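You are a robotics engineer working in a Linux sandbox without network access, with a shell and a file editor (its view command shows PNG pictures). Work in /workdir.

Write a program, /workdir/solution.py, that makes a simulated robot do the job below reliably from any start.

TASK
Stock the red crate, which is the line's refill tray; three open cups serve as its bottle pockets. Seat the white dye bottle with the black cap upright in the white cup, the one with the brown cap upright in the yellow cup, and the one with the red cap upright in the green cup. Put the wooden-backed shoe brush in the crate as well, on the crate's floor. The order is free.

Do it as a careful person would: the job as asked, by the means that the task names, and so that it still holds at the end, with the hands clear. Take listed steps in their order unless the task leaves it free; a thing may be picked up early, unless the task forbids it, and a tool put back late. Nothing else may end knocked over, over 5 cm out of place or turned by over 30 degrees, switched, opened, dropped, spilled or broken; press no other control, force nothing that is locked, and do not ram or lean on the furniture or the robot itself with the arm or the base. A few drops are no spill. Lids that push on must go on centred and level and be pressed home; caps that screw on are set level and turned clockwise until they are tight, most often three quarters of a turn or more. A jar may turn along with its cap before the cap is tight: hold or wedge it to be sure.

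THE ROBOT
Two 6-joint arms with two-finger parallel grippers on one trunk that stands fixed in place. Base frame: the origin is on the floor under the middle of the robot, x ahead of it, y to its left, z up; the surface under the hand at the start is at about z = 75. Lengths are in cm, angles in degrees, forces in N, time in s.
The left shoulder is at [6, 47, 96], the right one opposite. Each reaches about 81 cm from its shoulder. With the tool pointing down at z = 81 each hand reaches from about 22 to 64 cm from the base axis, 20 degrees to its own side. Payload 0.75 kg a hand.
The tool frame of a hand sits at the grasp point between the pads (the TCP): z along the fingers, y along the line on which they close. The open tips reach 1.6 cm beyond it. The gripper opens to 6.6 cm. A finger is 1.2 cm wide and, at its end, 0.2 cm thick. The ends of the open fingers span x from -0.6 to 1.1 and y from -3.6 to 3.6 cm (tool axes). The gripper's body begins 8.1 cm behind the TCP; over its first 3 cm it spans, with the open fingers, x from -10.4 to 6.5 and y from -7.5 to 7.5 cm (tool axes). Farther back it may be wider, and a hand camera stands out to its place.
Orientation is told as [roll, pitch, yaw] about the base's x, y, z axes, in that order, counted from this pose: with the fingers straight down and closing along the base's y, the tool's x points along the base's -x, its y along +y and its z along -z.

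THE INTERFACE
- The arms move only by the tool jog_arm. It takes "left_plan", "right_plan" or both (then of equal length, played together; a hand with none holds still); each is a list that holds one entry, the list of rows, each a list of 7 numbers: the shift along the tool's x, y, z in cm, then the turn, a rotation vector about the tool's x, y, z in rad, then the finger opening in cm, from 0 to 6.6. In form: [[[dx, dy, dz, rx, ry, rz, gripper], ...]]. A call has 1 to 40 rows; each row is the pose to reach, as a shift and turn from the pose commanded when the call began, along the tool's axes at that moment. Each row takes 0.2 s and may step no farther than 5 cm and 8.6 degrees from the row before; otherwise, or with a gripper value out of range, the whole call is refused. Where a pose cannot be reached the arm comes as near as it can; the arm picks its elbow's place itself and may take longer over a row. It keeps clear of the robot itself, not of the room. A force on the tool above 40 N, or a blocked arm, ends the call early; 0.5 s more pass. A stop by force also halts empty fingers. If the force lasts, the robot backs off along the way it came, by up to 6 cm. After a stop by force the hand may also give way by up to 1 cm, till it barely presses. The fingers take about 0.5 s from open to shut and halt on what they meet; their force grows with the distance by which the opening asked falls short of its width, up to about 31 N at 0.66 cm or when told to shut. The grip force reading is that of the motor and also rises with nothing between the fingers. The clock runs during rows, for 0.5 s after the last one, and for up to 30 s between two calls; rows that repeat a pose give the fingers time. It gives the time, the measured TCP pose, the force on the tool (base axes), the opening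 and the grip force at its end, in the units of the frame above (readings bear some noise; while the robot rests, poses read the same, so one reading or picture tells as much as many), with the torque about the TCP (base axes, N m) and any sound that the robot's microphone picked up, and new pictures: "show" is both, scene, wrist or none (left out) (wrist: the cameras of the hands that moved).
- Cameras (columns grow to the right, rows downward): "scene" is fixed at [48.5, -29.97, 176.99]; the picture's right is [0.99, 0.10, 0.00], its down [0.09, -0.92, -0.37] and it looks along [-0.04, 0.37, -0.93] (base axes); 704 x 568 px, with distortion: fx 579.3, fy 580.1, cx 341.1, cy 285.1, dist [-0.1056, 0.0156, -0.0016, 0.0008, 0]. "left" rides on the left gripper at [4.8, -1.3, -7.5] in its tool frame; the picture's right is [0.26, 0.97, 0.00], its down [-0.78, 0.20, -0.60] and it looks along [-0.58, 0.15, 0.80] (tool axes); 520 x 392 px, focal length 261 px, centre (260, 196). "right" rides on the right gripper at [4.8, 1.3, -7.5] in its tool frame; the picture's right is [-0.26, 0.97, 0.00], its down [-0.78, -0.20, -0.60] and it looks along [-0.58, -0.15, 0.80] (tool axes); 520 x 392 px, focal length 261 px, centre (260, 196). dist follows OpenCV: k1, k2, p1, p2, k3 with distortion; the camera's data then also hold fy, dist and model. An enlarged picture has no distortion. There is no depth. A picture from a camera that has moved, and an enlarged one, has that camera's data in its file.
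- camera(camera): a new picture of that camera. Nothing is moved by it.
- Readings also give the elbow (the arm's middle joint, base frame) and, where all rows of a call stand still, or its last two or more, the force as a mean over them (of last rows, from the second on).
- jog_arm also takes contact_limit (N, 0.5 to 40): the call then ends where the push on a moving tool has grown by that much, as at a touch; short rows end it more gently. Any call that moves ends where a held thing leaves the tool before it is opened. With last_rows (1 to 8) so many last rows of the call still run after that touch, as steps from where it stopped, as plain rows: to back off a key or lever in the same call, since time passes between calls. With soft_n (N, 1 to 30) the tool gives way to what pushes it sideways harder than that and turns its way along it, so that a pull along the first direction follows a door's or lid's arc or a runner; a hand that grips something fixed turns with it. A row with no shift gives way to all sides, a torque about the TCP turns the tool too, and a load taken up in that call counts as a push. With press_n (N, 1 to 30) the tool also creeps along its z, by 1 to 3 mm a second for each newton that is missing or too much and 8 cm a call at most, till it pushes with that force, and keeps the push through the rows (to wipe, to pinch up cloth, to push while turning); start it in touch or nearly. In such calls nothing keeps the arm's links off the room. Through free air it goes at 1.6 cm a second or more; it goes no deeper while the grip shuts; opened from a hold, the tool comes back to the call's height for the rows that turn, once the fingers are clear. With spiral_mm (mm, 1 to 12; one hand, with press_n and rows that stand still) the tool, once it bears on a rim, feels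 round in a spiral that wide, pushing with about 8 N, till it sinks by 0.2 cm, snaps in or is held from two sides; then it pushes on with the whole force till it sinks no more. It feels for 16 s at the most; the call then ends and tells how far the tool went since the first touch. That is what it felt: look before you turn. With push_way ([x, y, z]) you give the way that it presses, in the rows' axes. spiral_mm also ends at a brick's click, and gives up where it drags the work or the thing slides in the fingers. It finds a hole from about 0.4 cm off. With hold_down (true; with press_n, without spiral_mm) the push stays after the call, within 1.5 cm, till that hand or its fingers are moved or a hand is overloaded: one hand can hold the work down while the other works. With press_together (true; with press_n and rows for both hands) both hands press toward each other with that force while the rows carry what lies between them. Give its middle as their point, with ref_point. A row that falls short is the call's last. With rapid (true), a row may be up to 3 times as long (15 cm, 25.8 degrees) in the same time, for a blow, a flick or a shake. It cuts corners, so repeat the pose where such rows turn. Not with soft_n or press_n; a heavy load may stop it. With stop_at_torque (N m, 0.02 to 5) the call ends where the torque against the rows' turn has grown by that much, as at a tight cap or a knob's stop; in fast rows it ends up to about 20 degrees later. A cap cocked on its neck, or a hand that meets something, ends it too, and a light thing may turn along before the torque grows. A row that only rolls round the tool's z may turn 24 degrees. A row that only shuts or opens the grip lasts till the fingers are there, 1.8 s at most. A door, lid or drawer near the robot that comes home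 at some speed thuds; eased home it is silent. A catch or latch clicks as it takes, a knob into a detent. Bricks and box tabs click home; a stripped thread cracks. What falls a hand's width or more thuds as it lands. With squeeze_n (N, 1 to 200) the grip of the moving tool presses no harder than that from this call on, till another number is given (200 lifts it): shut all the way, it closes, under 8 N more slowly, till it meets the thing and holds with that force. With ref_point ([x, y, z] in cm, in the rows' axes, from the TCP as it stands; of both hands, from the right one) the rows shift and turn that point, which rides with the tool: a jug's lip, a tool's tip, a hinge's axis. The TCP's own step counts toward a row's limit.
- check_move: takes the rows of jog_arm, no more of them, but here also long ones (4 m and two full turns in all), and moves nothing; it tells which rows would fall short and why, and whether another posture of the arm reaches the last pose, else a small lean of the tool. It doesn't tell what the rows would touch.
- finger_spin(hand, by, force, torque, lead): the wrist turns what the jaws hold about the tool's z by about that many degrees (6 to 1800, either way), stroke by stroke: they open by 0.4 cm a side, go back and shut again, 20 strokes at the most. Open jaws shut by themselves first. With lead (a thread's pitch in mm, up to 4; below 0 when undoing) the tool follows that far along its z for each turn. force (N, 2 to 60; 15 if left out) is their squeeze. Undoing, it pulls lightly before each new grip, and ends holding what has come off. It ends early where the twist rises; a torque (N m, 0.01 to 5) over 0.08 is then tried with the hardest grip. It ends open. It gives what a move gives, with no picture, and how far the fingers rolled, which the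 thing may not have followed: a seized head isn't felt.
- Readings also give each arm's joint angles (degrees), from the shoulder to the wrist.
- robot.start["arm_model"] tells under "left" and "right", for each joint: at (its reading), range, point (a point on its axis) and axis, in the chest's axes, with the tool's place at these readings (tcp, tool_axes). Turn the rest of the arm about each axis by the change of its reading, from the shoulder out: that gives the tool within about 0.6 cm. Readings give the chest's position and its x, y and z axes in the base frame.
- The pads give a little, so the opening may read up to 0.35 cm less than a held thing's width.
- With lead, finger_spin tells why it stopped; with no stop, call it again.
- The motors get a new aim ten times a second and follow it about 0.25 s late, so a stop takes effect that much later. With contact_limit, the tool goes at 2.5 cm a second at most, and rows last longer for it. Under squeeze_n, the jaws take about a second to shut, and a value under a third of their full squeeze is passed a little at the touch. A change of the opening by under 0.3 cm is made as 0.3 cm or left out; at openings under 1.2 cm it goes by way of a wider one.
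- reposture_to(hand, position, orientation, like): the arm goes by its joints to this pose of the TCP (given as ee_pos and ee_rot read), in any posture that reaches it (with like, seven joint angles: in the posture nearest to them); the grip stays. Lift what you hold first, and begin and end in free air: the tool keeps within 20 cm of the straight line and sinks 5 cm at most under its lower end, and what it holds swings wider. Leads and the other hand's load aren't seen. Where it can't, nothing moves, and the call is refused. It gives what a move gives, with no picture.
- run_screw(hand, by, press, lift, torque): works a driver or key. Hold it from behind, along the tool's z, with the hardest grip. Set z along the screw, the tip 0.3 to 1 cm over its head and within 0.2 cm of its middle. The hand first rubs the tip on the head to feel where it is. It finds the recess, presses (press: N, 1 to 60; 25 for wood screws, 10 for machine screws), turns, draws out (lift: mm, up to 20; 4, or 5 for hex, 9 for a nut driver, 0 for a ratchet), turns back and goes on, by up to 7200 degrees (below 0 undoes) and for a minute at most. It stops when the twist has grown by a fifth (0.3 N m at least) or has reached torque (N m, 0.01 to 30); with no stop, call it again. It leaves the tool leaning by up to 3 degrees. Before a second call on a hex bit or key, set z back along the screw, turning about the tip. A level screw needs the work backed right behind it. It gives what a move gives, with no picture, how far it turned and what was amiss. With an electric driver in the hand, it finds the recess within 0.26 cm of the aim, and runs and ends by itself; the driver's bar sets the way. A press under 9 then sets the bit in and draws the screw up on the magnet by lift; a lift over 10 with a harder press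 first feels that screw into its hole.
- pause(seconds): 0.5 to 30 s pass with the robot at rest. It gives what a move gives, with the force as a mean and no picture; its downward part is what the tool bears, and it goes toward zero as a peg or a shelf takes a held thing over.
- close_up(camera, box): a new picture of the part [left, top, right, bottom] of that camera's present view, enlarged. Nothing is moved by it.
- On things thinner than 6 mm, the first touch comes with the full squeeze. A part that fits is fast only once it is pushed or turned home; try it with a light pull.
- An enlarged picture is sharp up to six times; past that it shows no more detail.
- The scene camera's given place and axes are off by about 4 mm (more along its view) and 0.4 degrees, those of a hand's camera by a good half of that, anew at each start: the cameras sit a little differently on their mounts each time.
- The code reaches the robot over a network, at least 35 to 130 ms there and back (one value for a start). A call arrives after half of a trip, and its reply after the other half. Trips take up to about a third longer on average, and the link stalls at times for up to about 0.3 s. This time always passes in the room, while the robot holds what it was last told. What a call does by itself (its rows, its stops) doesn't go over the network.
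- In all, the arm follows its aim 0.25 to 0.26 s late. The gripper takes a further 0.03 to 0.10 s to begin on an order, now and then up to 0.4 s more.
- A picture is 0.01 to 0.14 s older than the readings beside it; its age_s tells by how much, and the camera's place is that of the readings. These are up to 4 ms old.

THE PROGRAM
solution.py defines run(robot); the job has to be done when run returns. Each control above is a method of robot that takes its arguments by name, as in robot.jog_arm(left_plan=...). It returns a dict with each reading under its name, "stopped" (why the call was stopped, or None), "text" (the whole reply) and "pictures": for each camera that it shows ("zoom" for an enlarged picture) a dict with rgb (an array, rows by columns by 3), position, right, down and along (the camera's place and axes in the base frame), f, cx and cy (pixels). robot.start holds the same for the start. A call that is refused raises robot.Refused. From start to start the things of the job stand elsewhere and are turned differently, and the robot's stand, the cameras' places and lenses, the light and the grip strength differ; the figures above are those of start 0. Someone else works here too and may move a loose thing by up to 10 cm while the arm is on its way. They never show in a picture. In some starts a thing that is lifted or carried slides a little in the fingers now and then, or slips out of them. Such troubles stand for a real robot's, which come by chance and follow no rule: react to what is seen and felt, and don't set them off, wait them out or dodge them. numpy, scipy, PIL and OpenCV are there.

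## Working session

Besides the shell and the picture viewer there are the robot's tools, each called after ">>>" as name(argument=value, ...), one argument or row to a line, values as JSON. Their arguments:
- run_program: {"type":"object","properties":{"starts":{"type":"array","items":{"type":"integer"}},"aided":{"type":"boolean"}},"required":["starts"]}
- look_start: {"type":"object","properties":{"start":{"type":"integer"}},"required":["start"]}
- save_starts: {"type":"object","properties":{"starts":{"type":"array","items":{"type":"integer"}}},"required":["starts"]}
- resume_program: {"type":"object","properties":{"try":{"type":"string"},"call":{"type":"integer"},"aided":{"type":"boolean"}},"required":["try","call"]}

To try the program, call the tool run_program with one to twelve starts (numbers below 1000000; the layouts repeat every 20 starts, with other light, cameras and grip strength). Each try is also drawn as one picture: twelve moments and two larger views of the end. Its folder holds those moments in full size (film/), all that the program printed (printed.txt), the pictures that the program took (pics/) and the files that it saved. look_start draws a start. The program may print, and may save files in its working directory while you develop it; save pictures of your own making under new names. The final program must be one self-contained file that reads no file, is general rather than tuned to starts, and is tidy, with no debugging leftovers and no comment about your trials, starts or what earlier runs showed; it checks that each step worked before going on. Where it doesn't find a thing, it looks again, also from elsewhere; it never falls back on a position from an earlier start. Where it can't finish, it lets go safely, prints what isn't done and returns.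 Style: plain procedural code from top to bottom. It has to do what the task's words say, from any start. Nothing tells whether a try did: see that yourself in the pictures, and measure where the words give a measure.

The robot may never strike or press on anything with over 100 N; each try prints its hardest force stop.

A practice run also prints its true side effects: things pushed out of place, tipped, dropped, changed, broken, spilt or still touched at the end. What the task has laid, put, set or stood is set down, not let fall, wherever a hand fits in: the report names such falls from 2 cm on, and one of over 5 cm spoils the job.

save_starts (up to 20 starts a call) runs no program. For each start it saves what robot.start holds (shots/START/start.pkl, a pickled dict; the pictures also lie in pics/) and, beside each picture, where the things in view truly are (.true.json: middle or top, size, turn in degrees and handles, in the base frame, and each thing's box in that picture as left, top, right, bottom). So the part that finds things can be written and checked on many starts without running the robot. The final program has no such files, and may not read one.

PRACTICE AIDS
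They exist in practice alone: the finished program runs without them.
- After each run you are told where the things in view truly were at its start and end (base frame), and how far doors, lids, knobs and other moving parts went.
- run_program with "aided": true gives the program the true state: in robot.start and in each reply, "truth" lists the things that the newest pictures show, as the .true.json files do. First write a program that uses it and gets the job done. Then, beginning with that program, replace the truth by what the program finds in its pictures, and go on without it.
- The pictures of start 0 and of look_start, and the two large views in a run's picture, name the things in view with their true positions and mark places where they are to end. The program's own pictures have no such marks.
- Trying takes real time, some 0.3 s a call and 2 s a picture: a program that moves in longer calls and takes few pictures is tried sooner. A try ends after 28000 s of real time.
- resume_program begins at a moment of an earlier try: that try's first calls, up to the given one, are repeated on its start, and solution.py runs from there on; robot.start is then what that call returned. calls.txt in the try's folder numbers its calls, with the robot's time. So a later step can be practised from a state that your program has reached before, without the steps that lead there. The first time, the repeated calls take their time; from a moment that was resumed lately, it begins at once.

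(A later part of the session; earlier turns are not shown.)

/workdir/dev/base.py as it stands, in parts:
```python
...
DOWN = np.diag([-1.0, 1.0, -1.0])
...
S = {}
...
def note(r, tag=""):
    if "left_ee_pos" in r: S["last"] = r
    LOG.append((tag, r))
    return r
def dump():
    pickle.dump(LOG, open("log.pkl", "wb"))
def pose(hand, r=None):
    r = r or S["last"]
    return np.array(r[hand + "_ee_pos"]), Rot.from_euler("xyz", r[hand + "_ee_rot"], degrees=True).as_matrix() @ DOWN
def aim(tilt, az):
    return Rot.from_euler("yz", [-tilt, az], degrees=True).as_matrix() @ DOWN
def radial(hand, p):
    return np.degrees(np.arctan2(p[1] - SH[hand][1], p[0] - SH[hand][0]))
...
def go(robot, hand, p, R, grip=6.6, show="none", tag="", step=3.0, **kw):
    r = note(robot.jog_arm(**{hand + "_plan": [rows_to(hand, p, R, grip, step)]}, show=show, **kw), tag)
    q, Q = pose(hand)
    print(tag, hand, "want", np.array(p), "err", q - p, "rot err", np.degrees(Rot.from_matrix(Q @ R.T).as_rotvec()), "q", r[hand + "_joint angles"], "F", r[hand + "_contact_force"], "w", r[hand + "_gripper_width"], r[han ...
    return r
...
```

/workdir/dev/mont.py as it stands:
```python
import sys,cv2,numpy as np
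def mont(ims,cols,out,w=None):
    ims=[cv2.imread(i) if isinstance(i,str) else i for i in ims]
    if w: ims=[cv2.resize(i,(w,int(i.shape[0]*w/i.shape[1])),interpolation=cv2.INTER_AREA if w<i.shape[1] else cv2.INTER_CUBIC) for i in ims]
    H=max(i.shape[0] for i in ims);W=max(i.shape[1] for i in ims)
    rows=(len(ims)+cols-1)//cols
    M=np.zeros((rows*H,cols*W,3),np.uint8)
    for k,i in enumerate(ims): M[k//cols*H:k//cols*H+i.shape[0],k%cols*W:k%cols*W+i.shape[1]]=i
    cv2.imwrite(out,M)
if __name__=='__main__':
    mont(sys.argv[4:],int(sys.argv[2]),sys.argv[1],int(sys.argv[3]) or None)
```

```bash
cd /workdir; cut -c1-200 runs/004_start0/printed.txt | head -80; P=runs/004_start0/pics; ls $P | grep png | tr '\n' ' '
```

```text
park left want [ 25  50 108] err [ 0.11  0.05 -0.1 ] rot err [-0.8  0.2 -0.1] q [-9.8, -31.0, 0.0, 115.2, 0.7, 96.3, -9.8] F [6.2, -0.4, 7.6] w 6.61 0.1 None
park right want [ 25 -50 108] err [ 0.15 -0.16 -0.16] rot err [ 0.7  0.4 -0. ] q [-10.1, -30.8, 0.0, 115.1, 0.7, 96.3, -10.2] F [9.9, -0.8, 4.2] w 6.61 0.1 None
brown dye bottle theta 45
over left want [ 54.26  32.43 104.15] err [-0.37  0.25 -0.11] rot err [0.44 0.7  0.21] q [16.8, 2.0, 0.0, 102.4, -0.6, 31.5, 0.5] F [-12.4, 4.9, -2.4] w 6.61 0.0 None
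pre left want [54.26 32.43 94.15] err [ 0.62 -0.29  0.77] rot err [-0.48 -1.11 -0.24] q [16.8, 10.1, 0.0, 111.5, 1.5, 12.2, -1.6] F [2.2, -1.5, 6.7] w 6.61 0.1 None
at left want [59.  31.  89.2] err [-0.52  0.21 -0.8 ] rot err [ 0.37  0.72 -0.06] q [16.7, 23.1, 0.0, 105.0, 0.0, 7.7, -0.3] F [-14.8, 3.2, 2.8] w 6.61 0.0 None
at left want [59.  31.  89.2] err [ 0.   -0.06 -0.06] rot err [-0.21  0.27 -0.18] q [16.7, 23.1, 0.0, 103.6, 2.1, 8.5, -2.1] F [-14.7, 3.2, -1.0] w 6.61 0.0 None
    brown dye bottle [59.0, 31.0, 82.4] tilt 0 yaw -90.0 rel [ 0.    0.06 -6.74] {'foot_top_z': [75.0, 89.8]}
    brown dye bottle cap [59.0, 31.0, 89.2] tilt 0 yaw -90.0 rel [0.   0.06 0.06] {'foot_top_z': [88.2, 90.1]}
grip 2.61 30.8 None [-4.0, 2.3, 2.8]
    brown dye bottle [59.2, 31.7, 82.5] tilt 2 yaw -89.0 rel [-0.01  0.76 -6.84] {'foot_top_z': [74.9, 90.0]}
    brown dye bottle cap [59.3, 31.9, 89.2] tilt 2 yaw -89.0 rel [ 0.09  0.96 -0.14] {'foot_top_z': [88.2, 90.3]}
lift left want [ 59.   31.  102.2] err [-0.1  -0.02 -2.81] rot err [0.75 3.01 0.06] q [16.9, 14.7, 0.0, 93.2, 0.0, 30.2, 0.1] F [0.2, -1.8, -13.0] w 2.61 31.5 None
    brown dye bottle [58.4, 31.4, 92.5] tilt 5 yaw -90.0 rel [-0.5   0.42 -6.89] {'foot_top_z': [84.9, 100.2]}
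    brown dye bottle cap [58.9, 31.6, 99.3] tilt 5 yaw -90.0 rel [ 0.    0.62 -0.09] {'foot_top_z': [98.2, 100.4]}
carry left want [ 60.   5. 102.] err [0.23 0.17 2.38] rot err [-0.08 -2.23  0.44] q [38.0, 40.7, 0.0, 43.1, -1.7, 49.4, 0.5] F [-27.6, 22.0, -13.2] w 2.61 30.9 None
    brown dye bottle [60.4, 5.4, 97.6] tilt 2 yaw -112.0 rel [ 0.17  0.23 -6.78] {'foot_top_z': [90.1, 105.1]}
    brown dye bottle cap [60.4, 5.6, 104.3] tilt 2 yaw -112.0 rel [ 0.17  0.43 -0.08] {'foot_top_z': [103.3, 105.3]}
   foot [60.4   5.18 90.31] cup [60.  5. 90.]
align left want [ 59.83   4.99 104.38] err [-0.12  0.    0.13] rot err [ 0.06  0.08 -0.23] q [38.0, 41.8, 0.0, 40.1, 0.1, 53.3, -0.1] F [-28.6, 21.7, -12.6] w 2.61 30.7 None
    brown dye bottle [59.6, 5.2, 97.7] tilt 3 yaw -113.0 rel [-0.11  0.21 -6.81] {'foot_top_z': [90.1, 105.3]}
    brown dye bottle cap [59.9, 5.4, 104.5] tilt 3 yaw -113.0 rel [ 0.19  0.41 -0.01] {'foot_top_z': [103.4, 105.5]}
in left want [59.83  4.99 95.  ] err [ 0.1  -0.23  0.59] rot err [-0.18 -0.24 -0.33] q [38.0, 42.5, 0.0, 56.0, 0.3, 36.3, -0.4] F [4.1, -3.4, 3.4] w 2.61 31.0 None
    brown dye bottle [60.0, 5.1, 88.8] tilt 3 yaw -112.0 rel [ 0.07  0.34 -6.79] {'foot_top_z': [81.2, 96.4]}
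    brown dye bottle cap [60.2, 5.4, 95.6] tilt 3 yaw -112.0 rel [0.27 0.64 0.01] {'foot_top_z': [94.5, 96.6]}
down left want [60.  5. 89.] err [ 0.26 -0.33  1.07] rot err [-0.74 -1.07 -0.05] q [38.0, 45.8, 0.0, 61.1, -0.3, 26.8, 0.3] F [1.1, -1.0, 8.8] w 2.61 30.9 None
    brown dye bottle [60.4, 5.2, 83.3] tilt 3 yaw -111.0 rel [ 0.14  0.53 -6.77] {'foot_top_z': [75.7, 90.8]}
    brown dye bottle cap [60.6, 5.4, 90.0] tilt 3 yaw -111.0 rel [ 0.34  0.73 -0.07] {'foot_top_z': [89.0, 91.1]}
grip 6.61 0.1 None [2.1, -3.0, 5.5]
    brown dye bottle [60.2, 4.9, 83.2] tilt 0 yaw -111.0 rel [ 0.01  0.2  -6.36] {'foot_top_z': [75.8, 90.6]}
    brown dye bottle cap [60.2, 4.9, 89.9] tilt 0 yaw -111.0 rel [0.01 0.2  0.34] {'foot_top_z': [89.0, 90.9]}
back left want [57.92  6.46 96.34] err [-0.    0.02 -2.69] rot err [1.15 1.51 0.  ] q [38.0, 37.8, 0.0, 67.7, -0.1, 30.5, 0.5] F [18.8, -16.8, -2.4] w 6.61 0.0 None
back left want [ 55.65   8.22 105.13] err [-0.1   0.17 -0.36] rot err [ 0.53  0.35 -0.09] q [38.0, 26.3, 0.0, 66.4, -0.3, 42.0, 0.4] F [11.2, -8.8, -0.4] w 6.61 0.0 None
black dye bottle theta 30
over left want [ 42.75  32.3  105.26] err [ 0.12 -0.09  0.98] rot err [-1.5  -1.45 -0.01] q [21.4, -12.4, 0.0, 108.8, 1.2, 51.7, -0.7] F [13.0, -6.8, 2.6] w 6.61 0.1 None
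pre left want [42.75 32.3  95.26] err [-0.17  0.22  1.16] rot err [-0.65 -0.93  0.15] q [21.4, -7.5, 0.0, 123.1, 0.7, 33.4, -0.7] F [2.3, -0.5, 7.7] w 6.61 0.0 None
at left want [46.  31.  89.2] err [-0.37  0.27 -0.73] rot err [0.42 0.8  0.05] q [21.6, 7.4, 0.0, 122.0, 0.0, 21.5, -0.2] F [-12.1, 5.9, 2.8] w 6.61 0.0 None
at left want [46.  31.  89.2] err [-0.02  0.   -0.31] rot err [0.15 0.37 0.1 ] q [21.8, 7.4, 0.0, 121.2, -0.1, 21.9, 0.2] F [-8.6, 4.1, -3.2] w 6.61 0.1 None
    black dye bottle [46.0, 31.0, 82.4] tilt 0 yaw -90.0 rel [ 0.02  0.   -6.49] {'foot_top_z': [75.0, 89.8]}
    black dye bottle cap [46.0, 31.0, 89.2] tilt 0 yaw -90.0 rel [0.02 0.   0.31] {'foot_top_z': [88.2, 90.1]}
grip 2.67 30.8 None [0.6, -0.7, 5.7]
    black dye bottle [46.4, 31.2, 82.4] tilt 1 yaw -88.0 rel [ 0.03  0.34 -7.08] {'foot_top_z': [75.0, 89.9]}
    black dye bottle cap [46.5, 31.3, 89.2] tilt 1 yaw -88.0 rel [ 0.13  0.44 -0.28] {'foot_top_z': [88.2, 90.2]}
lift left want [ 46.   31.  102.2] err [-0.37  0.16 -2.13] rot err [0.52 3.02 0.37] q [21.5, -2.2, 0.0, 108.4, 0.7, 46.9, -0.2] F [0.9, -1.8, -13.6] w 2.67 30.9 None
    black dye bottle [45.2, 31.1, 93.0] tilt 5 yaw -88.0 rel [-0.43 -0.06 -7.07] {'foot_top_z': [85.4, 100.7]}
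    black dye bottle cap [45.7, 31.3, 99.8] tilt 5 yaw -89.0 rel [ 0.07  0.14 -0.27] {'foot_top_z': [98.7, 100.9]}
carry left want [ 60.  16. 102.] err [0.12 0.08 2.24] rot err [-0.37 -1.51  0.21] q [29.9, 35.3, 0.0, 46.6, -0.5, 66.6, 0.2] F [-26.7, 14.9, -13.4] w 2.67 30.9 None
    black dye bottle [60.3, 15.9, 97.3] tilt 3 yaw -98.0 rel [ 0.18 -0.18 -6.94] {'foot_top_z': [89.7, 104.8]}
    black dye bottle cap [60.3, 16.3, 104.0] tilt 3 yaw -98.0 rel [ 0.18  0.22 -0.24] {'foot_top_z': [103.0, 105.0]}
   foot [60.3  15.46 90.01] cup [60. 16. 90.]
align left want [ 59.82  16.62 104.24] err [ 0.02 -0.41 -0.19] rot err [ 0.02 -0.48 -0.29] q [29.8, 35.3, 0.0, 46.5, -0.1, 67.8, -0.5] F [-8.9, 3.7, -4.6] w 2.67 30.6 None
    black dye bottle [59.9, 16.1, 97.1] tilt 2 yaw -98.0 rel [ 0.06 -0.11 -6.95] {'foot_top_z': [89.5, 104.6]}
    black dye bottle cap [60.0, 16.4, 103.8] tilt 2 yaw -98.0 rel [ 0.16  0.19 -0.25] {'foot_top_z': [102.8, 104.9]}
in left want [59.82 16.62 95.  ] err [0.05 0.07 0.45] rot err [0.05 0.09 0.06] q [29.2, 35.2, 0.0, 63.0, 0.4, 51.9, -0.8] F [5.1, -3.8, 3.7] w 2.67 31.2 None
    black dye bottle [59.9, 16.8, 88.5] tilt 3 yaw -97.0 rel [ 0.03  0.11 -6.95] {'foot_top_z': [80.9, 96.0]}
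    black dye bottle cap [60.1, 17.0, 95.2] tilt 3 yaw -97.0 rel [ 0.23  0.31 -0.25] {'foot_top_z': [94.2, 96.3]}
down left want [60. 16. 89.] err [0.43 0.09 1.23] rot err [-0.82 -1.26  0.01] q [29.5, 38.7, 0.0, 67.6, 0.4, 42.3, -0.6] F [3.4, -0.8, 9.2] w 2.64 30.9 None
    black dye bottle [60.6, 16.3, 83.3] tilt 2 yaw -97.0 rel [ 0.17  0.21 -6.93] {'foot_top_z': [75.7, 90.8]}
    black dye bottle cap [60.7, 16.5, 90.0] tilt 2 yaw -97.0 rel [ 0.27  0.41 -0.23] {'foot_top_z': [89.0, 91.0]}
grip 6.55 0.1 None [4.4, -2.1, 5.7]
    black dye bottle [60.4, 16.0, 83.2] tilt 0 yaw -97.0 rel [ 0.13 -0.07 -6.4 ] {'foot_top_z': [75.8, 90.6]}
    black dye bottle cap [60.4, 16.0, 89.9] tilt 0 yaw -97.0 rel [ 0.13 -0.07  0.3 ] {'foot_top_z': [89.0, 90.9]}
back left want [58.49 17.1  97.03] err [-0.11  0.02 -2.81] rot err [1.07 2.04 0.05] q [29.7, 33.1, 0.0, 68.6, 0.3, 49.7, -0.3] F [10.8, -6.2, -5.0] w 6.55 0.0 None
back left want [ 56.71  18.12 106.46] err [-0.16 -0.    0.01] rot err [ 0.2   0.35 -0.  ] q [29.7, 25.4, 0.0, 58.6, 0.2, 65.6, -0.3] F [-2.2, 0.6, -8.9] w 6.55 0.1 None
red dye bottle theta 45
over right want [ 38.95 -23.85 104.15] err [-0.14 -0.06 -0.1 ] rot err [-0.4  -0.16 -0.32] q [35.5, -16.5, 0.0, 122.5, -1.6, 29.2, 1.6] F [-7.1, -4.0, -0.9] w 6.61 0.1 None
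pre right want [ 38.95 -23.85  94.15] err [0.26 0.31 0.48] rot err [ 0.01 -0.73  0.48] q [35.3, -6.9, 0.0, 133.4, -0.1, 8.0, -0.5] F [0.1, 0.5, 8.4] w 6.61 0.1 None
at right want [ 43.  -21.   89.2] err [-0.39 -0.29 -0.36] rot err [-0.17  0.61 -0.18] q [35.1, 8.0, 0.0, 128.4, 2.2, -0.8, -1.9] F [-9.3, -6.7, 4.9] w 6.61 0.1 None
at right want [ 43.  -21.   89.2] err [0.06 0.12 0.15] rot err [ 0.12  0.08 -0.15] q [35.2, 8.2, 0.0, 127.3, 2.6, -0.4, -2.4] F [-9.9, -7.2, 0.9] w 6.61 0.0 None
    red dye bottle [43.0, -21.0, 82.4] tilt 0 yaw -90.0 rel [-0.06 -0.12 -6.95] {'foot_top_z': [75.0, 89.8]}
    red dye bottle cap [43.0, -21.0, 89.2] tilt 0 yaw -90.0 rel [-0.06 -0.12 -0.15] {'foot_top_z': [88.2, 90.1]}
grip 2.61 31.3 None [-7.1, -4.2, 3.2]
    red dye bottle [42.9, -20.8, 82.5] tilt 1 yaw -90.0 rel [-0.21  0.08 -6.87] {'foot_top_z': [75.0, 90.0]}
    red dye bottle cap [42.8, -20.7, 89.2] tilt 1 yaw -90.0 rel [-0.31  0.18 -0.17] {'foot_top_z': [88.2, 90.2]}
lift right want [ 43.  -21.  102.2] err [ 0.06  0.05 -2.39] rot err [-1.67  2.49  0.17] q [35.0, -3.2, 0.0, 116.0, 0.4, 25.3, -0.6] F [2.3, 2.0, -13.6] w 2.61 31.0 None
    red dye bottle [42.6, -21.1, 93.0] tilt 3 yaw -90.0 rel [-0.46 -0.15 -6.81] {'foot_top_z': [85.4, 100.5]}
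    red dye bottle cap [42.7, -20.8, 99.7] tilt 3 yaw -90.0 rel [-0.36  0.15 -0.11] {'foot_top_z': [98.7, 100.8]}
carry right want [ 60.  -6. 102.] err [ 0.14 -0.19  2.45] rot err [ 0.75 -1.44 -0.29] q [37.1, 38.7, 0.0, 46.6, -0.4, 48.2, 0.2] F [-15.1, -12.3, -6.5] w 2.61 30.7 None
    red dye bottle [60.1, -6.0, 97.6] tilt 3 yaw -89.0 rel [-0.04  0.19 -6.85] {'foot_top_z': [90.0, 105.1]}
    red dye bottle cap [59.7, -6.0, 104.3] tilt 3 yaw -89.0 rel [-0.44  0.19 -0.15] {'foot_top_z': [103.3, 105.3]}
000_left.png 000_right.png 000_scene.png 002_scene.png 004_left.png 004_scene.png 006_left.png 006_scene.png 007_left.png 007_scene.png 008_left.png 008_scene.png 009_left.png 009_scene.png 010_left.png 010_scene.png 011_left.png 011_scene.png 012_left.png 012_scene.png 013_left.png 013_scene.png 018_left.png 018_scene.png 020_left.png 020_scene.png 021_left.png 021_scene.png 022_left.png 022_scene.png 023_left.png 023_scene.png 024_left.png 024_scene.png 025_left.png 025_scene.png 026_left.png 026_scene.png 027_left.png 027_scene.png 032_right.png 032_scene.png 034_right.png 034_scene.png 035_right.png 035_scene.png 036_right.png 036_scene.png 037_right.png 037_scene.png 038_right.png 038_scene.png 039_right.png 039_scene.png 040_right.png 040_scene.png 041_right.png 041_scene.png 
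```

```bash
cd /workdir; P=runs/004_start0/pics; python3 dev/mont.py my/a.png 3 0 $P/004_left.png $P/006_left.png $P/008_left.png $P/010_left.png $P/011_left.png $P/012_left.png $P/018_left.png $P/024_left.png $P/038_right.png;  python3 dev/mont.py my/b.png 2 0 $P/004_scene.png $P/010_scene.png $P/024_scene.png $P/038_scene.png
```

```text
(no output)
```

View /workdir/my/a.png

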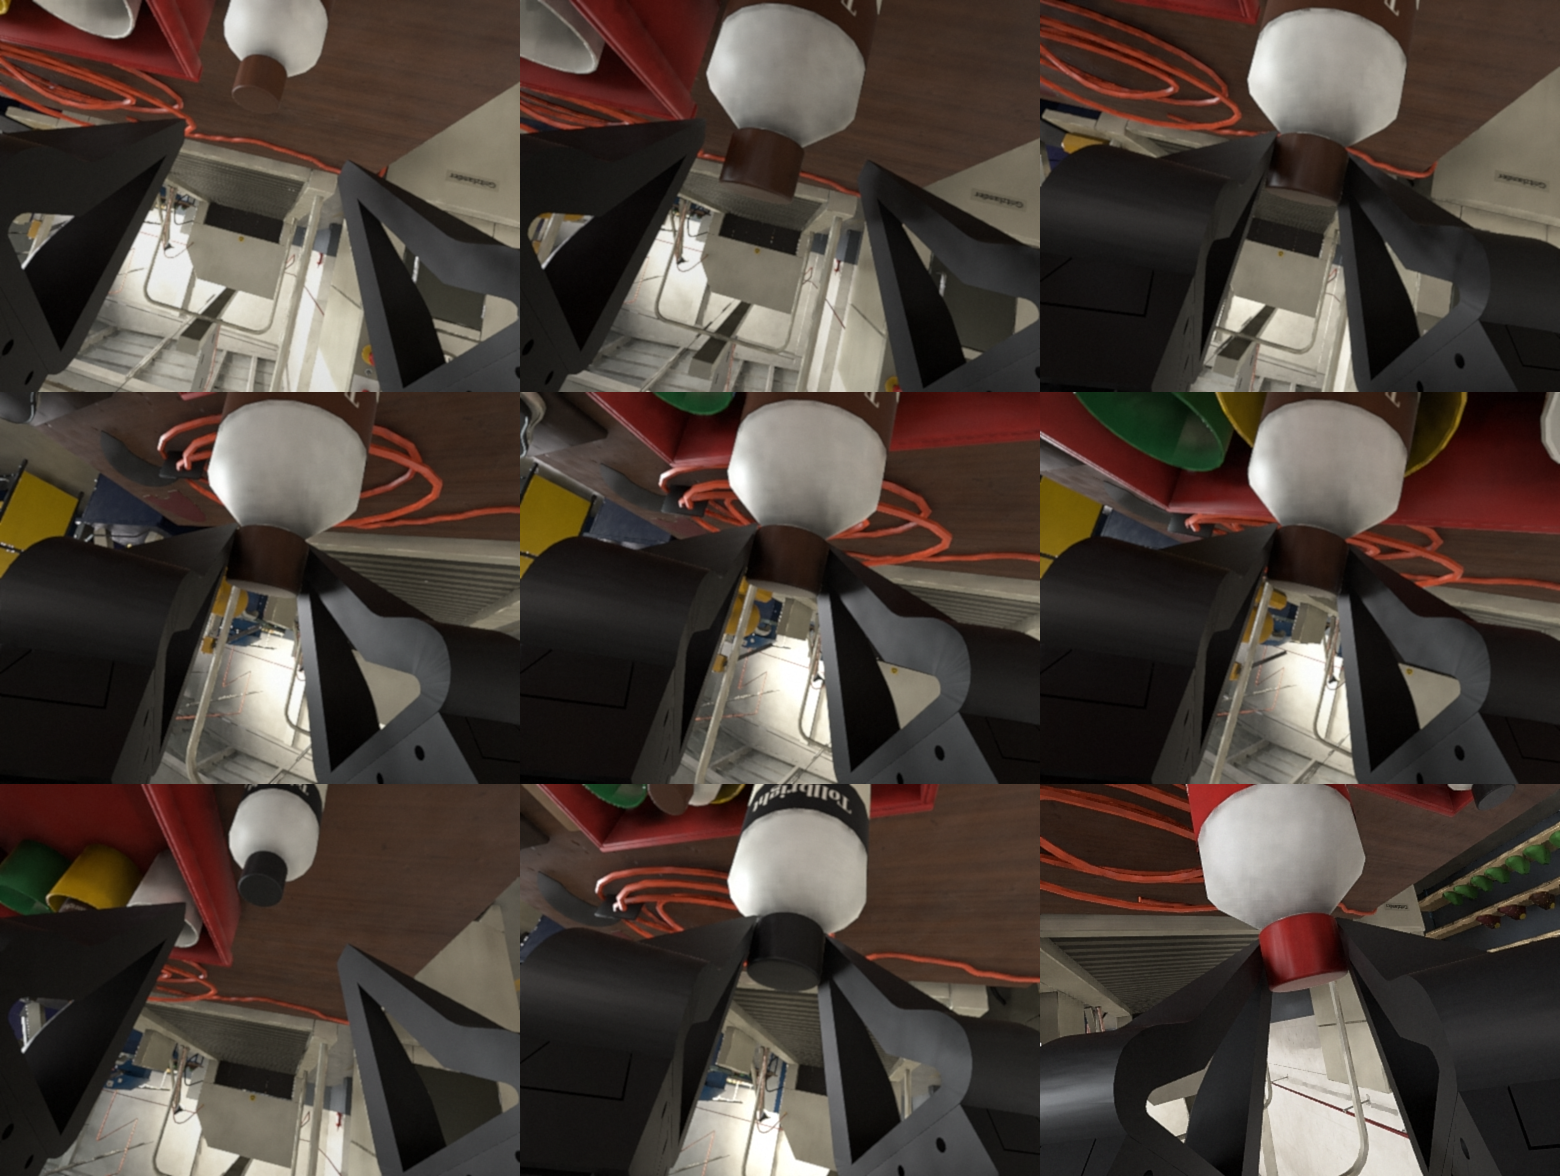

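View /workdir/my/b.png

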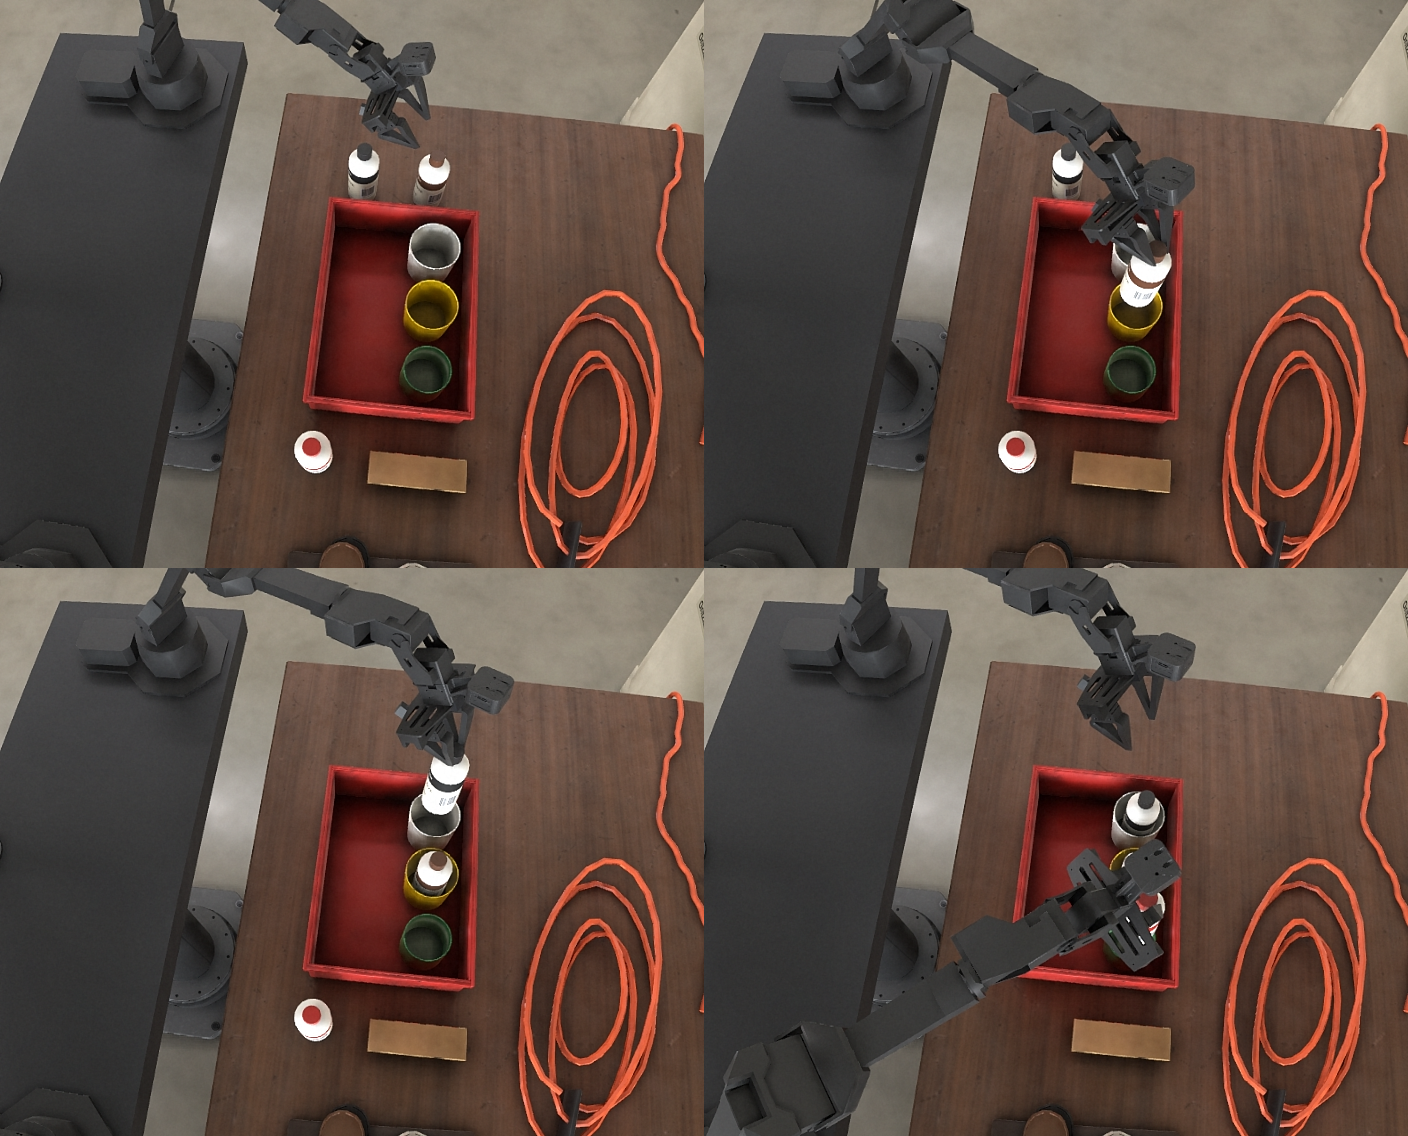

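```bash
cd /workdir; cat > dev/e3.py <<'EOF'
def project(p, P):
    q = (np.atleast_2d(P) - p["position"]) @ np.array([p["right"], p["down"], p["along"]]).T
    return q[:, :2] / q[:, 2:] * p["f"] + [p["cx"], p["cy"]]
def run(robot):
    note(robot.start, "start")
    go(robot, "left", [25, 50, 108], aim(0, 0), tag="park")
    cam = robot.start["pictures"]["scene"]
    p = np.array([62., -20, 110])
    az = radial("right", p)
    for roll, w in ((0, 6.6), (0, 2.7), (90, 6.6)):
        R = aim(90, az) @ Rot.from_euler("z", roll, degrees=True).as_matrix()
        go(robot, "right", p, R, w, tag="pose"); go(robot, "right", p, R, w, tag="pose")
        u = project(cam, p - 10 * R[:, 2])[0]
        note(robot.close_up(camera="scene", box=[int(u[0] - 140), int(u[1] - 115), int(u[0] + 140), int(u[1] + 115)]), "zoom")
    b = np.array([60, -22, 80.])
    R = aim(60, 20)
    go(robot, "right", [48, -36, 100], R, tag="look")
    go(robot, "right", [50, -33, 86], aim(45, 45), tag="look", show="wrist")
    dump()
EOF
cat dev/base.py dev/e3.py > solution.py
```

```text
(no output)
```

>>> run_program(
  starts=[0],
  aided=true,
)

```text
start 0: the program crashed; ended at 8 s after 4 calls; force stops 0; side effects: none; picture: runs/005_start0/film.png
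truly, at the start (base frame, cm): black dye bottle middle [46.0, 31.0, 82.4], turned -90.0 degrees; mix cup top [60.0, 16.0, 75.8], turned -90.0 degrees; brown dye bottle middle [59.0, 31.0, 82.4], turned -90.0 degrees; mixed cup top [60.0, 5.0, 75.8], turned -90.0 degrees; red dye bottle middle [43.0, -21.0, 82.4], turned -90.0 degrees; dirty cup top [60.0, -6.0, 75.8], turned -90.0 degrees; shoe brush middle [60.0, -22.0, 76.9], turned 0.0 degrees; reject crate middle [54.0, 5.0, 80.0], turned -90.0 degrees; red dye bottle cap middle [43.0, -21.0, 89.2], turned -90.0 degrees; black dye bottle cap middle [46.0, 31.0, 89.2], turned -90.0 degrees; used glue cup middle [60.0, -6.0, 79.4], turned -90.0 degrees; batch cup middle [60.0, 5.0, 79.9], turned -90.0 degrees; brown dye bottle cap middle [59.0, 31.0, 89.2], turned -90.0 degrees
truly, at the end (base frame, cm): black dye bottle middle [46.0, 31.0, 82.4], turned -90.0 degrees; mix cup top [60.0, 16.0, 75.8], turned -90.0 degrees; brown dye bottle middle [59.0, 31.0, 82.4], turned -90.0 degrees; mixed cup top [60.0, 5.0, 75.8], turned -90.0 degrees; red dye bottle middle [43.0, -21.0, 82.4], turned -90.0 degrees; dirty cup top [60.0, -6.0, 75.8], turned -90.0 degrees; shoe brush middle [60.0, -22.0, 76.9], turned 0.0 degrees; reject crate middle [54.0, 5.0, 80.0], turned -90.0 degrees; red dye bottle cap middle [43.0, -21.0, 89.2], turned -90.0 degrees; black dye bottle cap middle [46.0, 31.0, 89.2], turned -90.0 degrees; used glue cup middle [60.0, -6.0, 79.4], turned -90.0 degrees; batch cup middle [60.0, 5.0, 79.9], turned -90.0 degrees; tied hose coil middle [89.6, -12.1, 79.4], turned -102.0 degrees; brown dye bottle cap middle [59.0, 31.0, 89.2], turned -90.0 degrees; outsole middle [50.4, -48.0, 78.6], turned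 -86.0 degrees; outsole middle [50.4, -47.0, 77.3], turned -90.0 degrees
park left want [ 25  50 108] err [ 0.06  0.08 -0.15] rot err [-0.8  0.4 -0.1] q [-9.9, -31.0, 0.0, 115.2, 0.7, 96.4, -9.9] F [7.6, -0.2, 7.5] w 6.61 0.1 None
pose right want [ 62. -20. 110.] err [-1.27  0.12 -0.06] rot err [-1.81  2.64 -0.64] q [26.9, 15.5, 0.0, 98.6, -174.8, 21.0, 174.7] F [-13.7, -6.0, 0.2] w 6.61 0.1 None
pose right want [ 62. -20. 110.] err [-0.69  0.22 -0.06] rot err [-1.23  1.45 -0.94] q [26.8, 16.8, 0.0, 97.6, -174.8, 22.6, 174.7] F [-13.8, -6.5, 0.3] w 6.61 0.0 None
Traceback (most recent call last):
  File "solution.py", line 63, in run
    note(robot.close_up(camera="scene", box=[int(u[0] - 140), int(u[1] - 115), int(u[0] + 140), int(u[1] + 115)]), "zoom")
         ~~~~~~~~~~~~~~^^^^^^^^^^^^^^^^^^^^^^^^^^^^^^^^^^^^^^^^^^^^^^^^^^^^^^^^^^^^^^^^^^^^^^^^^^^^^^^^^^^^^^^^^^
Refused: 582 is not a number from 0 to 568
```

```bash
cd /workdir; python3 - <<'EOF'
s=open('dev/e3.py').read()
s=s.replace("p = np.array([62., -20, 110])","p = np.array([66., -8, 108])")
s=s.replace("    for roll, w in","    go(robot, 'right', [50, -18.6, 108], aim(20, az), tag='via')\n    for roll, w in")
s=s.replace("int(u[1] + 115)])","min(568, int(u[1] + 115))])")
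s=s.replace("aim(90, az)","aim(75, az)")
s=s.replace('''    go(robot, "right", [48, -36, 100], R, tag="look")
    go(robot, "right", [50, -33, 86], aim(45, 45), tag="look", show="wrist")''','''    go(robot, "right", p, aim(75, az), tag="look")
    go(robot, "right", [48, -36, 104], aim(30, 20), tag="look")
    go(robot, "right", [53, -31, 84], aim(25, 40), tag="look", show="wrist")''')
open('dev/e3.py','w').write(s)
EOF
cat dev/base.py dev/e3.py > solution.py
```

```text
(no output)
```

>>> run_program(
  starts=[0],
  aided=true,
)

```text
start 0: the program ran to its end; ended at 27 s after 14 calls; force stops 0; side effects: none; picture: runs/006_start0/film.png
truly, at the start (base frame, cm): black dye bottle middle [46.0, 31.0, 82.4], turned -90.0 degrees; mix cup top [60.0, 16.0, 75.8], turned -90.0 degrees; brown dye bottle middle [59.0, 31.0, 82.4], turned -90.0 degrees; mixed cup top [60.0, 5.0, 75.8], turned -90.0 degrees; red dye bottle middle [43.0, -21.0, 82.4], turned -90.0 degrees; dirty cup top [60.0, -6.0, 75.8], turned -90.0 degrees; shoe brush middle [60.0, -22.0, 76.9], turned 0.0 degrees; reject crate middle [54.0, 5.0, 80.0], turned -90.0 degrees; red dye bottle cap middle [43.0, -21.0, 89.2], turned -90.0 degrees; black dye bottle cap middle [46.0, 31.0, 89.2], turned -90.0 degrees; used glue cup middle [60.0, -6.0, 79.4], turned -90.0 degrees; batch cup middle [60.0, 5.0, 79.9], turned -90.0 degrees; brown dye bottle cap middle [59.0, 31.0, 89.2], turned -90.0 degrees
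truly, at the end (base frame, cm): black dye bottle middle [46.0, 31.0, 82.4], turned -90.0 degrees; mix cup top [60.0, 16.0, 75.8], turned -90.0 degrees; brown dye bottle middle [59.0, 31.0, 82.4], turned -90.0 degrees; mixed cup top [60.0, 5.0, 75.8], turned -90.0 degrees; red dye bottle middle [43.0, -21.0, 82.4], turned -90.0 degrees; dirty cup top [60.0, -6.0, 75.8], turned -90.0 degrees; shoe brush middle [60.0, -22.0, 76.9], turned 0.0 degrees; reject crate middle [54.0, 5.0, 80.0], turned -90.0 degrees; red dye bottle cap middle [43.0, -21.0, 89.2], turned -90.0 degrees; outsole middle [50.4, -47.0, 77.3], turned -90.0 degrees; outsole middle [50.4, -48.0, 78.6], turned -86.0 degrees; pattern board middle [56.0, -51.0, 75.8], turned -88.0 degrees; outsole middle [62.4, -50.0, 77.3], turned -82.0 degrees; outsole middle [62.3, -50.9, 78.6], turned -79.0 degrees; used glue cup middle [60.0, -6.0, 79.4], turned -90.0 degrees; black dye bottle cap middle [46.0, 31.0, 89.2], turned -90.0 degrees
park left want [ 25  50 108] err [ 0.06  0.08 -0.15] rot err [-0.8  0.4 -0.1] q [-9.9, -31.0, 0.0, 115.2, 0.7, 96.4, -9.9] F [7.6, -0.2, 7.5] w 6.61 0.1 None
via right want [ 50.  -18.6 108. ] err [-0.22 -0.25  0.45] rot err [ 0.29  0.07 -0.02] q [32.6, 19.4, 0.0, 61.3, 0.4, 79.2, -0.4] F [-16.8, -9.7, -8.5] w 6.61 0.0 None
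pose right want [ 66.  -8. 108.] err [ 0.11  0.02 -0.35] rot err [-0.62  0.31  0.02] q [33.0, 36.5, 0.0, 60.3, -0.3, 8.8, -0.1] F [-18.1, -11.7, -2.0] w 6.61 0.0 None
pose right want [ 66.  -8. 108.] err [ 0.14  0.1  -0.15] rot err [ 0.36  0.11 -0.07] q [33.0, 36.5, 0.0, 60.3, 0.8, 8.2, -0.5] F [-1.9, -1.2, 2.2] w 6.61 0.1 None
pose right want [ 66.  -8. 108.] err [ 0.17  0.06 -0.15] rot err [ 0.16 -0.01 -0.04] q [33.0, 36.5, 0.0, 60.3, -0.2, 8.1, 0.3] F [4.4, 1.9, 3.0] w 2.7 0.1 None
pose right want [ 66.  -8. 108.] err [ 0.1   0.   -0.56] rot err [-0.07  0.31 -0.14] q [33.0, 36.5, 0.0, 60.8, -0.6, 8.1, 0.7] F [12.1, 6.4, 4.7] w 2.7 0.0 None
pose right want [ 66.  -8. 108.] err [ 0.01  0.08 -0.71] rot err [-0.63  0.42  0.17] q [33.0, 36.5, 0.0, 60.9, 1.0, 8.2, 88.7] F [17.0, 9.4, 3.5] w 6.61 0.1 None
pose right want [ 66.  -8. 108.] err [-0.01  0.09 -0.74] rot err [-0.44  0.67  0.18] q [33.0, 36.5, 0.0, 60.9, 1.3, 8.4, 88.7] F [1.2, 1.7, -5.8] w 6.61 0.1 None
look right want [ 66.  -8. 108.] err [ 0.08 -0.04 -0.47] rot err [ 0.17  0.58 -0.38] q [33.0, 36.4, 0.0, 60.8, -1.8, 8.2, 2.3] F [3.0, 0.4, -6.3] w 6.61 0.0 None
look right want [ 48 -36 104] err [0.15 0.11 0.61] rot err [ 1.31 -1.33  0.46] q [12.6, -4.5, 0.0, 103.6, 6.2, 49.8, -10.4] F [15.1, 4.8, 3.8] w 6.61 0.1 None
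look right want [ 53 -31  84] err [-0.17 -0.29  1.29] rot err [ 0.03 -0.88 -0.36] q [14.4, 23.3, 0.0, 103.4, 20.0, 31.2, -40.6] F [-12.9, -5.1, 4.2] w 6.61 0.0 None
```

```bash
cd /workdir; cat > /tmp/g.py <<'EOF'
exec(open('dev/base.py').read())
import sys; sys.path.insert(0,'dev')
from mont import mont
L=pickle.load(open('runs/006_start0/log.pkl','rb'))
def project(p, P):
    q = (np.atleast_2d(P) - p["position"]) @ np.array([p["right"], p["down"], p["along"]]).T
    return q[:, :2] / q[:, 2:] * p["f"] + [p["cx"], p["cy"]]
ims=[];k=0
for tag,r in L:
    if 'left_ee_pos' in r: last=r
    if tag=='zoom':
        z=r['pictures']['zoom'];p,R=pose('right',last)
        im=(255*(z['rgb'][:,:,::-1]/255.)**0.6).astype(np.uint8).copy()
        ax=1 if k<2 else 0
        for a in range(-12,13,2):
            for b in range(-22,3,2):
                u=project(z,p+a*R[:,ax]+b*R[:,2])[0].astype(int)
                cv2.circle(im,tuple(map(int,u)),2,(0,255,0) if a and b%10 else (255,255,0),-1)
        ims.append(im);k+=1
ims.append(L[-1][1]['pictures']['right']['rgb'][:,:,::-1])
mont(ims,2,'my/a.png')
EOF
python3 /tmp/g.py
```

```text
(no output)
```

View /workdir/my/a.png

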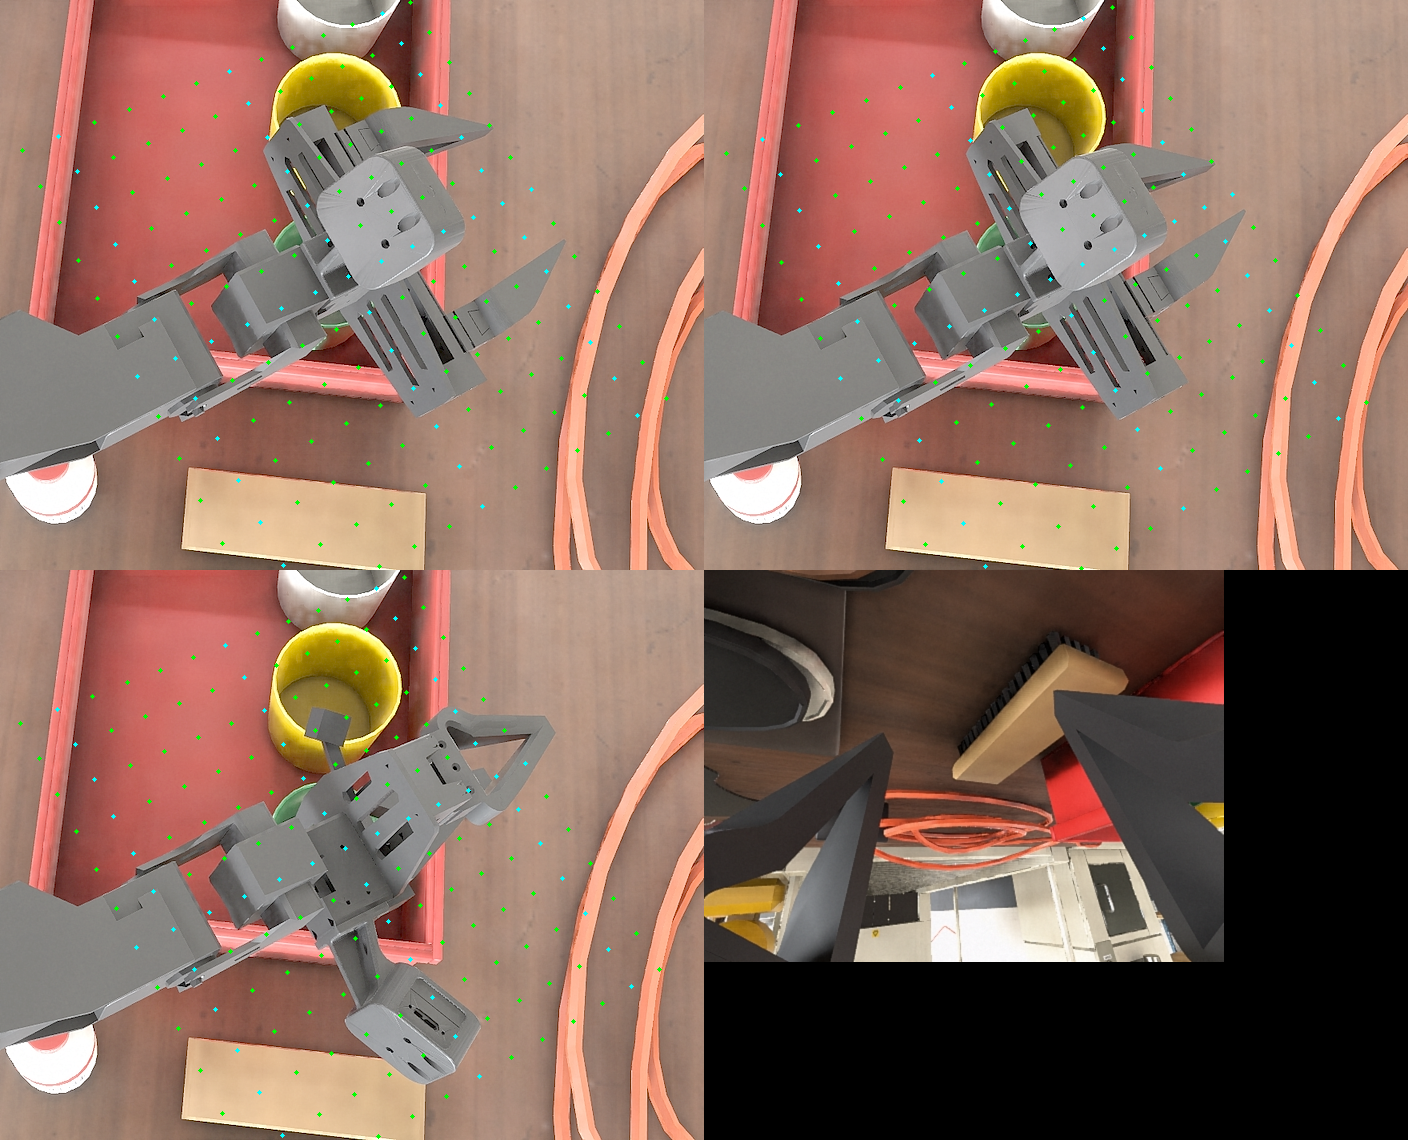

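```bash
cd /workdir; cat > dev/e4.py <<'EOF'
C = {}
def cmd(robot, hand, dp, R=None, g=6.6, n=1, hold=0, tag="", **kw):
    p0, R0 = C[hand]; R = R0 if R is None else R
    d = R0.T @ np.array(dp, float); rv = Rot.from_matrix(R0.T @ R).as_rotvec()
    rows = [[*map(float, d * min(1, k / n)), *map(float, rv * min(1, k / n)), g] for k in range(1, n + 1 + hold)]
    r = note(robot.jog_arm(**{hand + "_plan": [rows]}, show="none", **kw))
    C[hand] = (p0 + dp, R); show(hand, f"{tag} {np.array(dp)}")
def show(hand, tag):
    p, R = pose(hand); r = S["last"]
    OUT.write(f"{tag:28s} t={r['clock']} p={p} e={p - C[hand][0]} r={np.degrees(Rot.from_matrix(R @ C[hand][1].T).as_rotvec()).round(1)} F={r[hand + '_contact_force']} {r['stopped'] or ''}\n")
def run(robot):
    global OUT
    OUT = open("out.txt", "w")
    note(robot.start, "start")
    h = "left"
    p, R = pose(h); C[h] = (p + [0, 0, .1], DOWN)
    b = np.array([59, 31, 89.2]); az = radial(h, b); R = aim(45, az)
    cmd(robot, h, b - 7 * R[:, 2] + [0, 0, 10] - C[h][0], R, n=14, tag="over")
    cmd(robot, h, [0, 0, -10], n=5, tag="pre")
    for k in range(2): note(robot.pause(seconds=0.7)); show(h, "pause")
    for k in range(2): cmd(robot, h, [0, 0, 0], n=2, tag="still")
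    for d in ([.2, 0, 0],) * 3 + ([-.2, 0, 0],) * 4 + ([0, .2, 0],) * 3 + ([0, -.2, 0],) * 3 + ([0, 0, .3],) * 4 + ([0, 0, -.3],) * 4:
        cmd(robot, h, d, tag="step")
    cmd(robot, h, b - C[h][0], n=6, tag="at")
    note(robot.pause(seconds=0.7)); show(h, "pause")
    cmd(robot, h, b - pose(h)[0], tag="fix")
    cmd(robot, h, [0, 0, 0], n=2, tag="still")
    cmd(robot, h, [0, 0, 0], g=0, n=2, tag="grip")
    for k in range(5): cmd(robot, h, [0, 0, 1], g=0, tag="lift")
    cmd(robot, h, [0, 0, 15], g=0, n=6, tag="lift")
    note(robot.pause(seconds=0.7)); show(h, "pause")
    cmd(robot, h, [0, 0, 0], g=0, n=2, tag="still")
    for d in ([0, 0, -5], [0, 0, -5], [-5, 0, 0], [5, 0, 0]) + ([.2, 0, 0],) * 2 + ([-.2, 0, 0],) * 4 + ([0, .2, 0],) * 3 + ([0, -.2, 0],) * 3:
        cmd(robot, h, d, g=0, n=3, tag="step")
    for k in range(10): cmd(robot, h, [0, 0, -1], g=0, tag="down")
    cmd(robot, h, [0, 0, 0], n=2, tag="open")
    OUT.close()
EOF
cat dev/base.py dev/e4.py > solution.py
```

```text
(no output)
```

>>> run_program(
  starts=[0],
  aided=true,
)

```text
start 0: the program ran to its end; ended at 68 s after 67 calls; force stops 0; side effects: dye brown tipped; dye black is still touched; picture: runs/007_start0/film.png
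truly, at the start (base frame, cm): black dye bottle middle [46.0, 31.0, 82.4], turned -90.0 degrees; mix cup top [60.0, 16.0, 75.8], turned -90.0 degrees; brown dye bottle middle [59.0, 31.0, 82.4], turned -90.0 degrees; mixed cup top [60.0, 5.0, 75.8], turned -90.0 degrees; red dye bottle middle [43.0, -21.0, 82.4], turned -90.0 degrees; dirty cup top [60.0, -6.0, 75.8], turned -90.0 degrees; shoe brush middle [60.0, -22.0, 76.9], turned 0.0 degrees; reject crate middle [54.0, 5.0, 80.0], turned -90.0 degrees; red dye bottle cap middle [43.0, -21.0, 89.2], turned -90.0 degrees; black dye bottle cap middle [46.0, 31.0, 89.2], turned -90.0 degrees; used glue cup middle [60.0, -6.0, 79.4], turned -90.0 degrees; batch cup middle [60.0, 5.0, 79.9], turned -90.0 degrees; brown dye bottle cap middle [59.0, 31.0, 89.2], turned -90.0 degrees
truly, at the end (base frame, cm): black dye bottle middle [45.9, 31.0, 82.4], turned -90.0 degrees; mix cup top [60.0, 16.0, 75.8], turned -90.0 degrees; brown dye bottle middle [71.2, 33.6, 77.8], turned 64.0 degrees; mixed cup top [60.0, 5.0, 75.8], turned -90.0 degrees; red dye bottle middle [43.0, -21.0, 82.4], turned -90.0 degrees; dirty cup top [60.0, -6.0, 75.8], turned -90.0 degrees; shoe brush middle [60.0, -22.0, 76.9], turned 0.0 degrees; reject crate middle [54.0, 4.9, 80.0], turned -90.0 degrees; black dye bottle cap middle [45.9, 31.0, 89.2], turned -90.0 degrees; mixing cup middle [60.0, 16.0, 79.9], turned -90.0 degrees; red dye bottle cap middle [43.0, -21.0, 89.2], turned -90.0 degrees; brown dye bottle cap middle [77.3, 30.7, 77.8], turned 64.0 degrees; batch cup middle [60.0, 5.0, 79.9], turned -90.0 degrees; used glue cup middle [60.0, -6.0, 79.4], turned -90.0 degrees
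```

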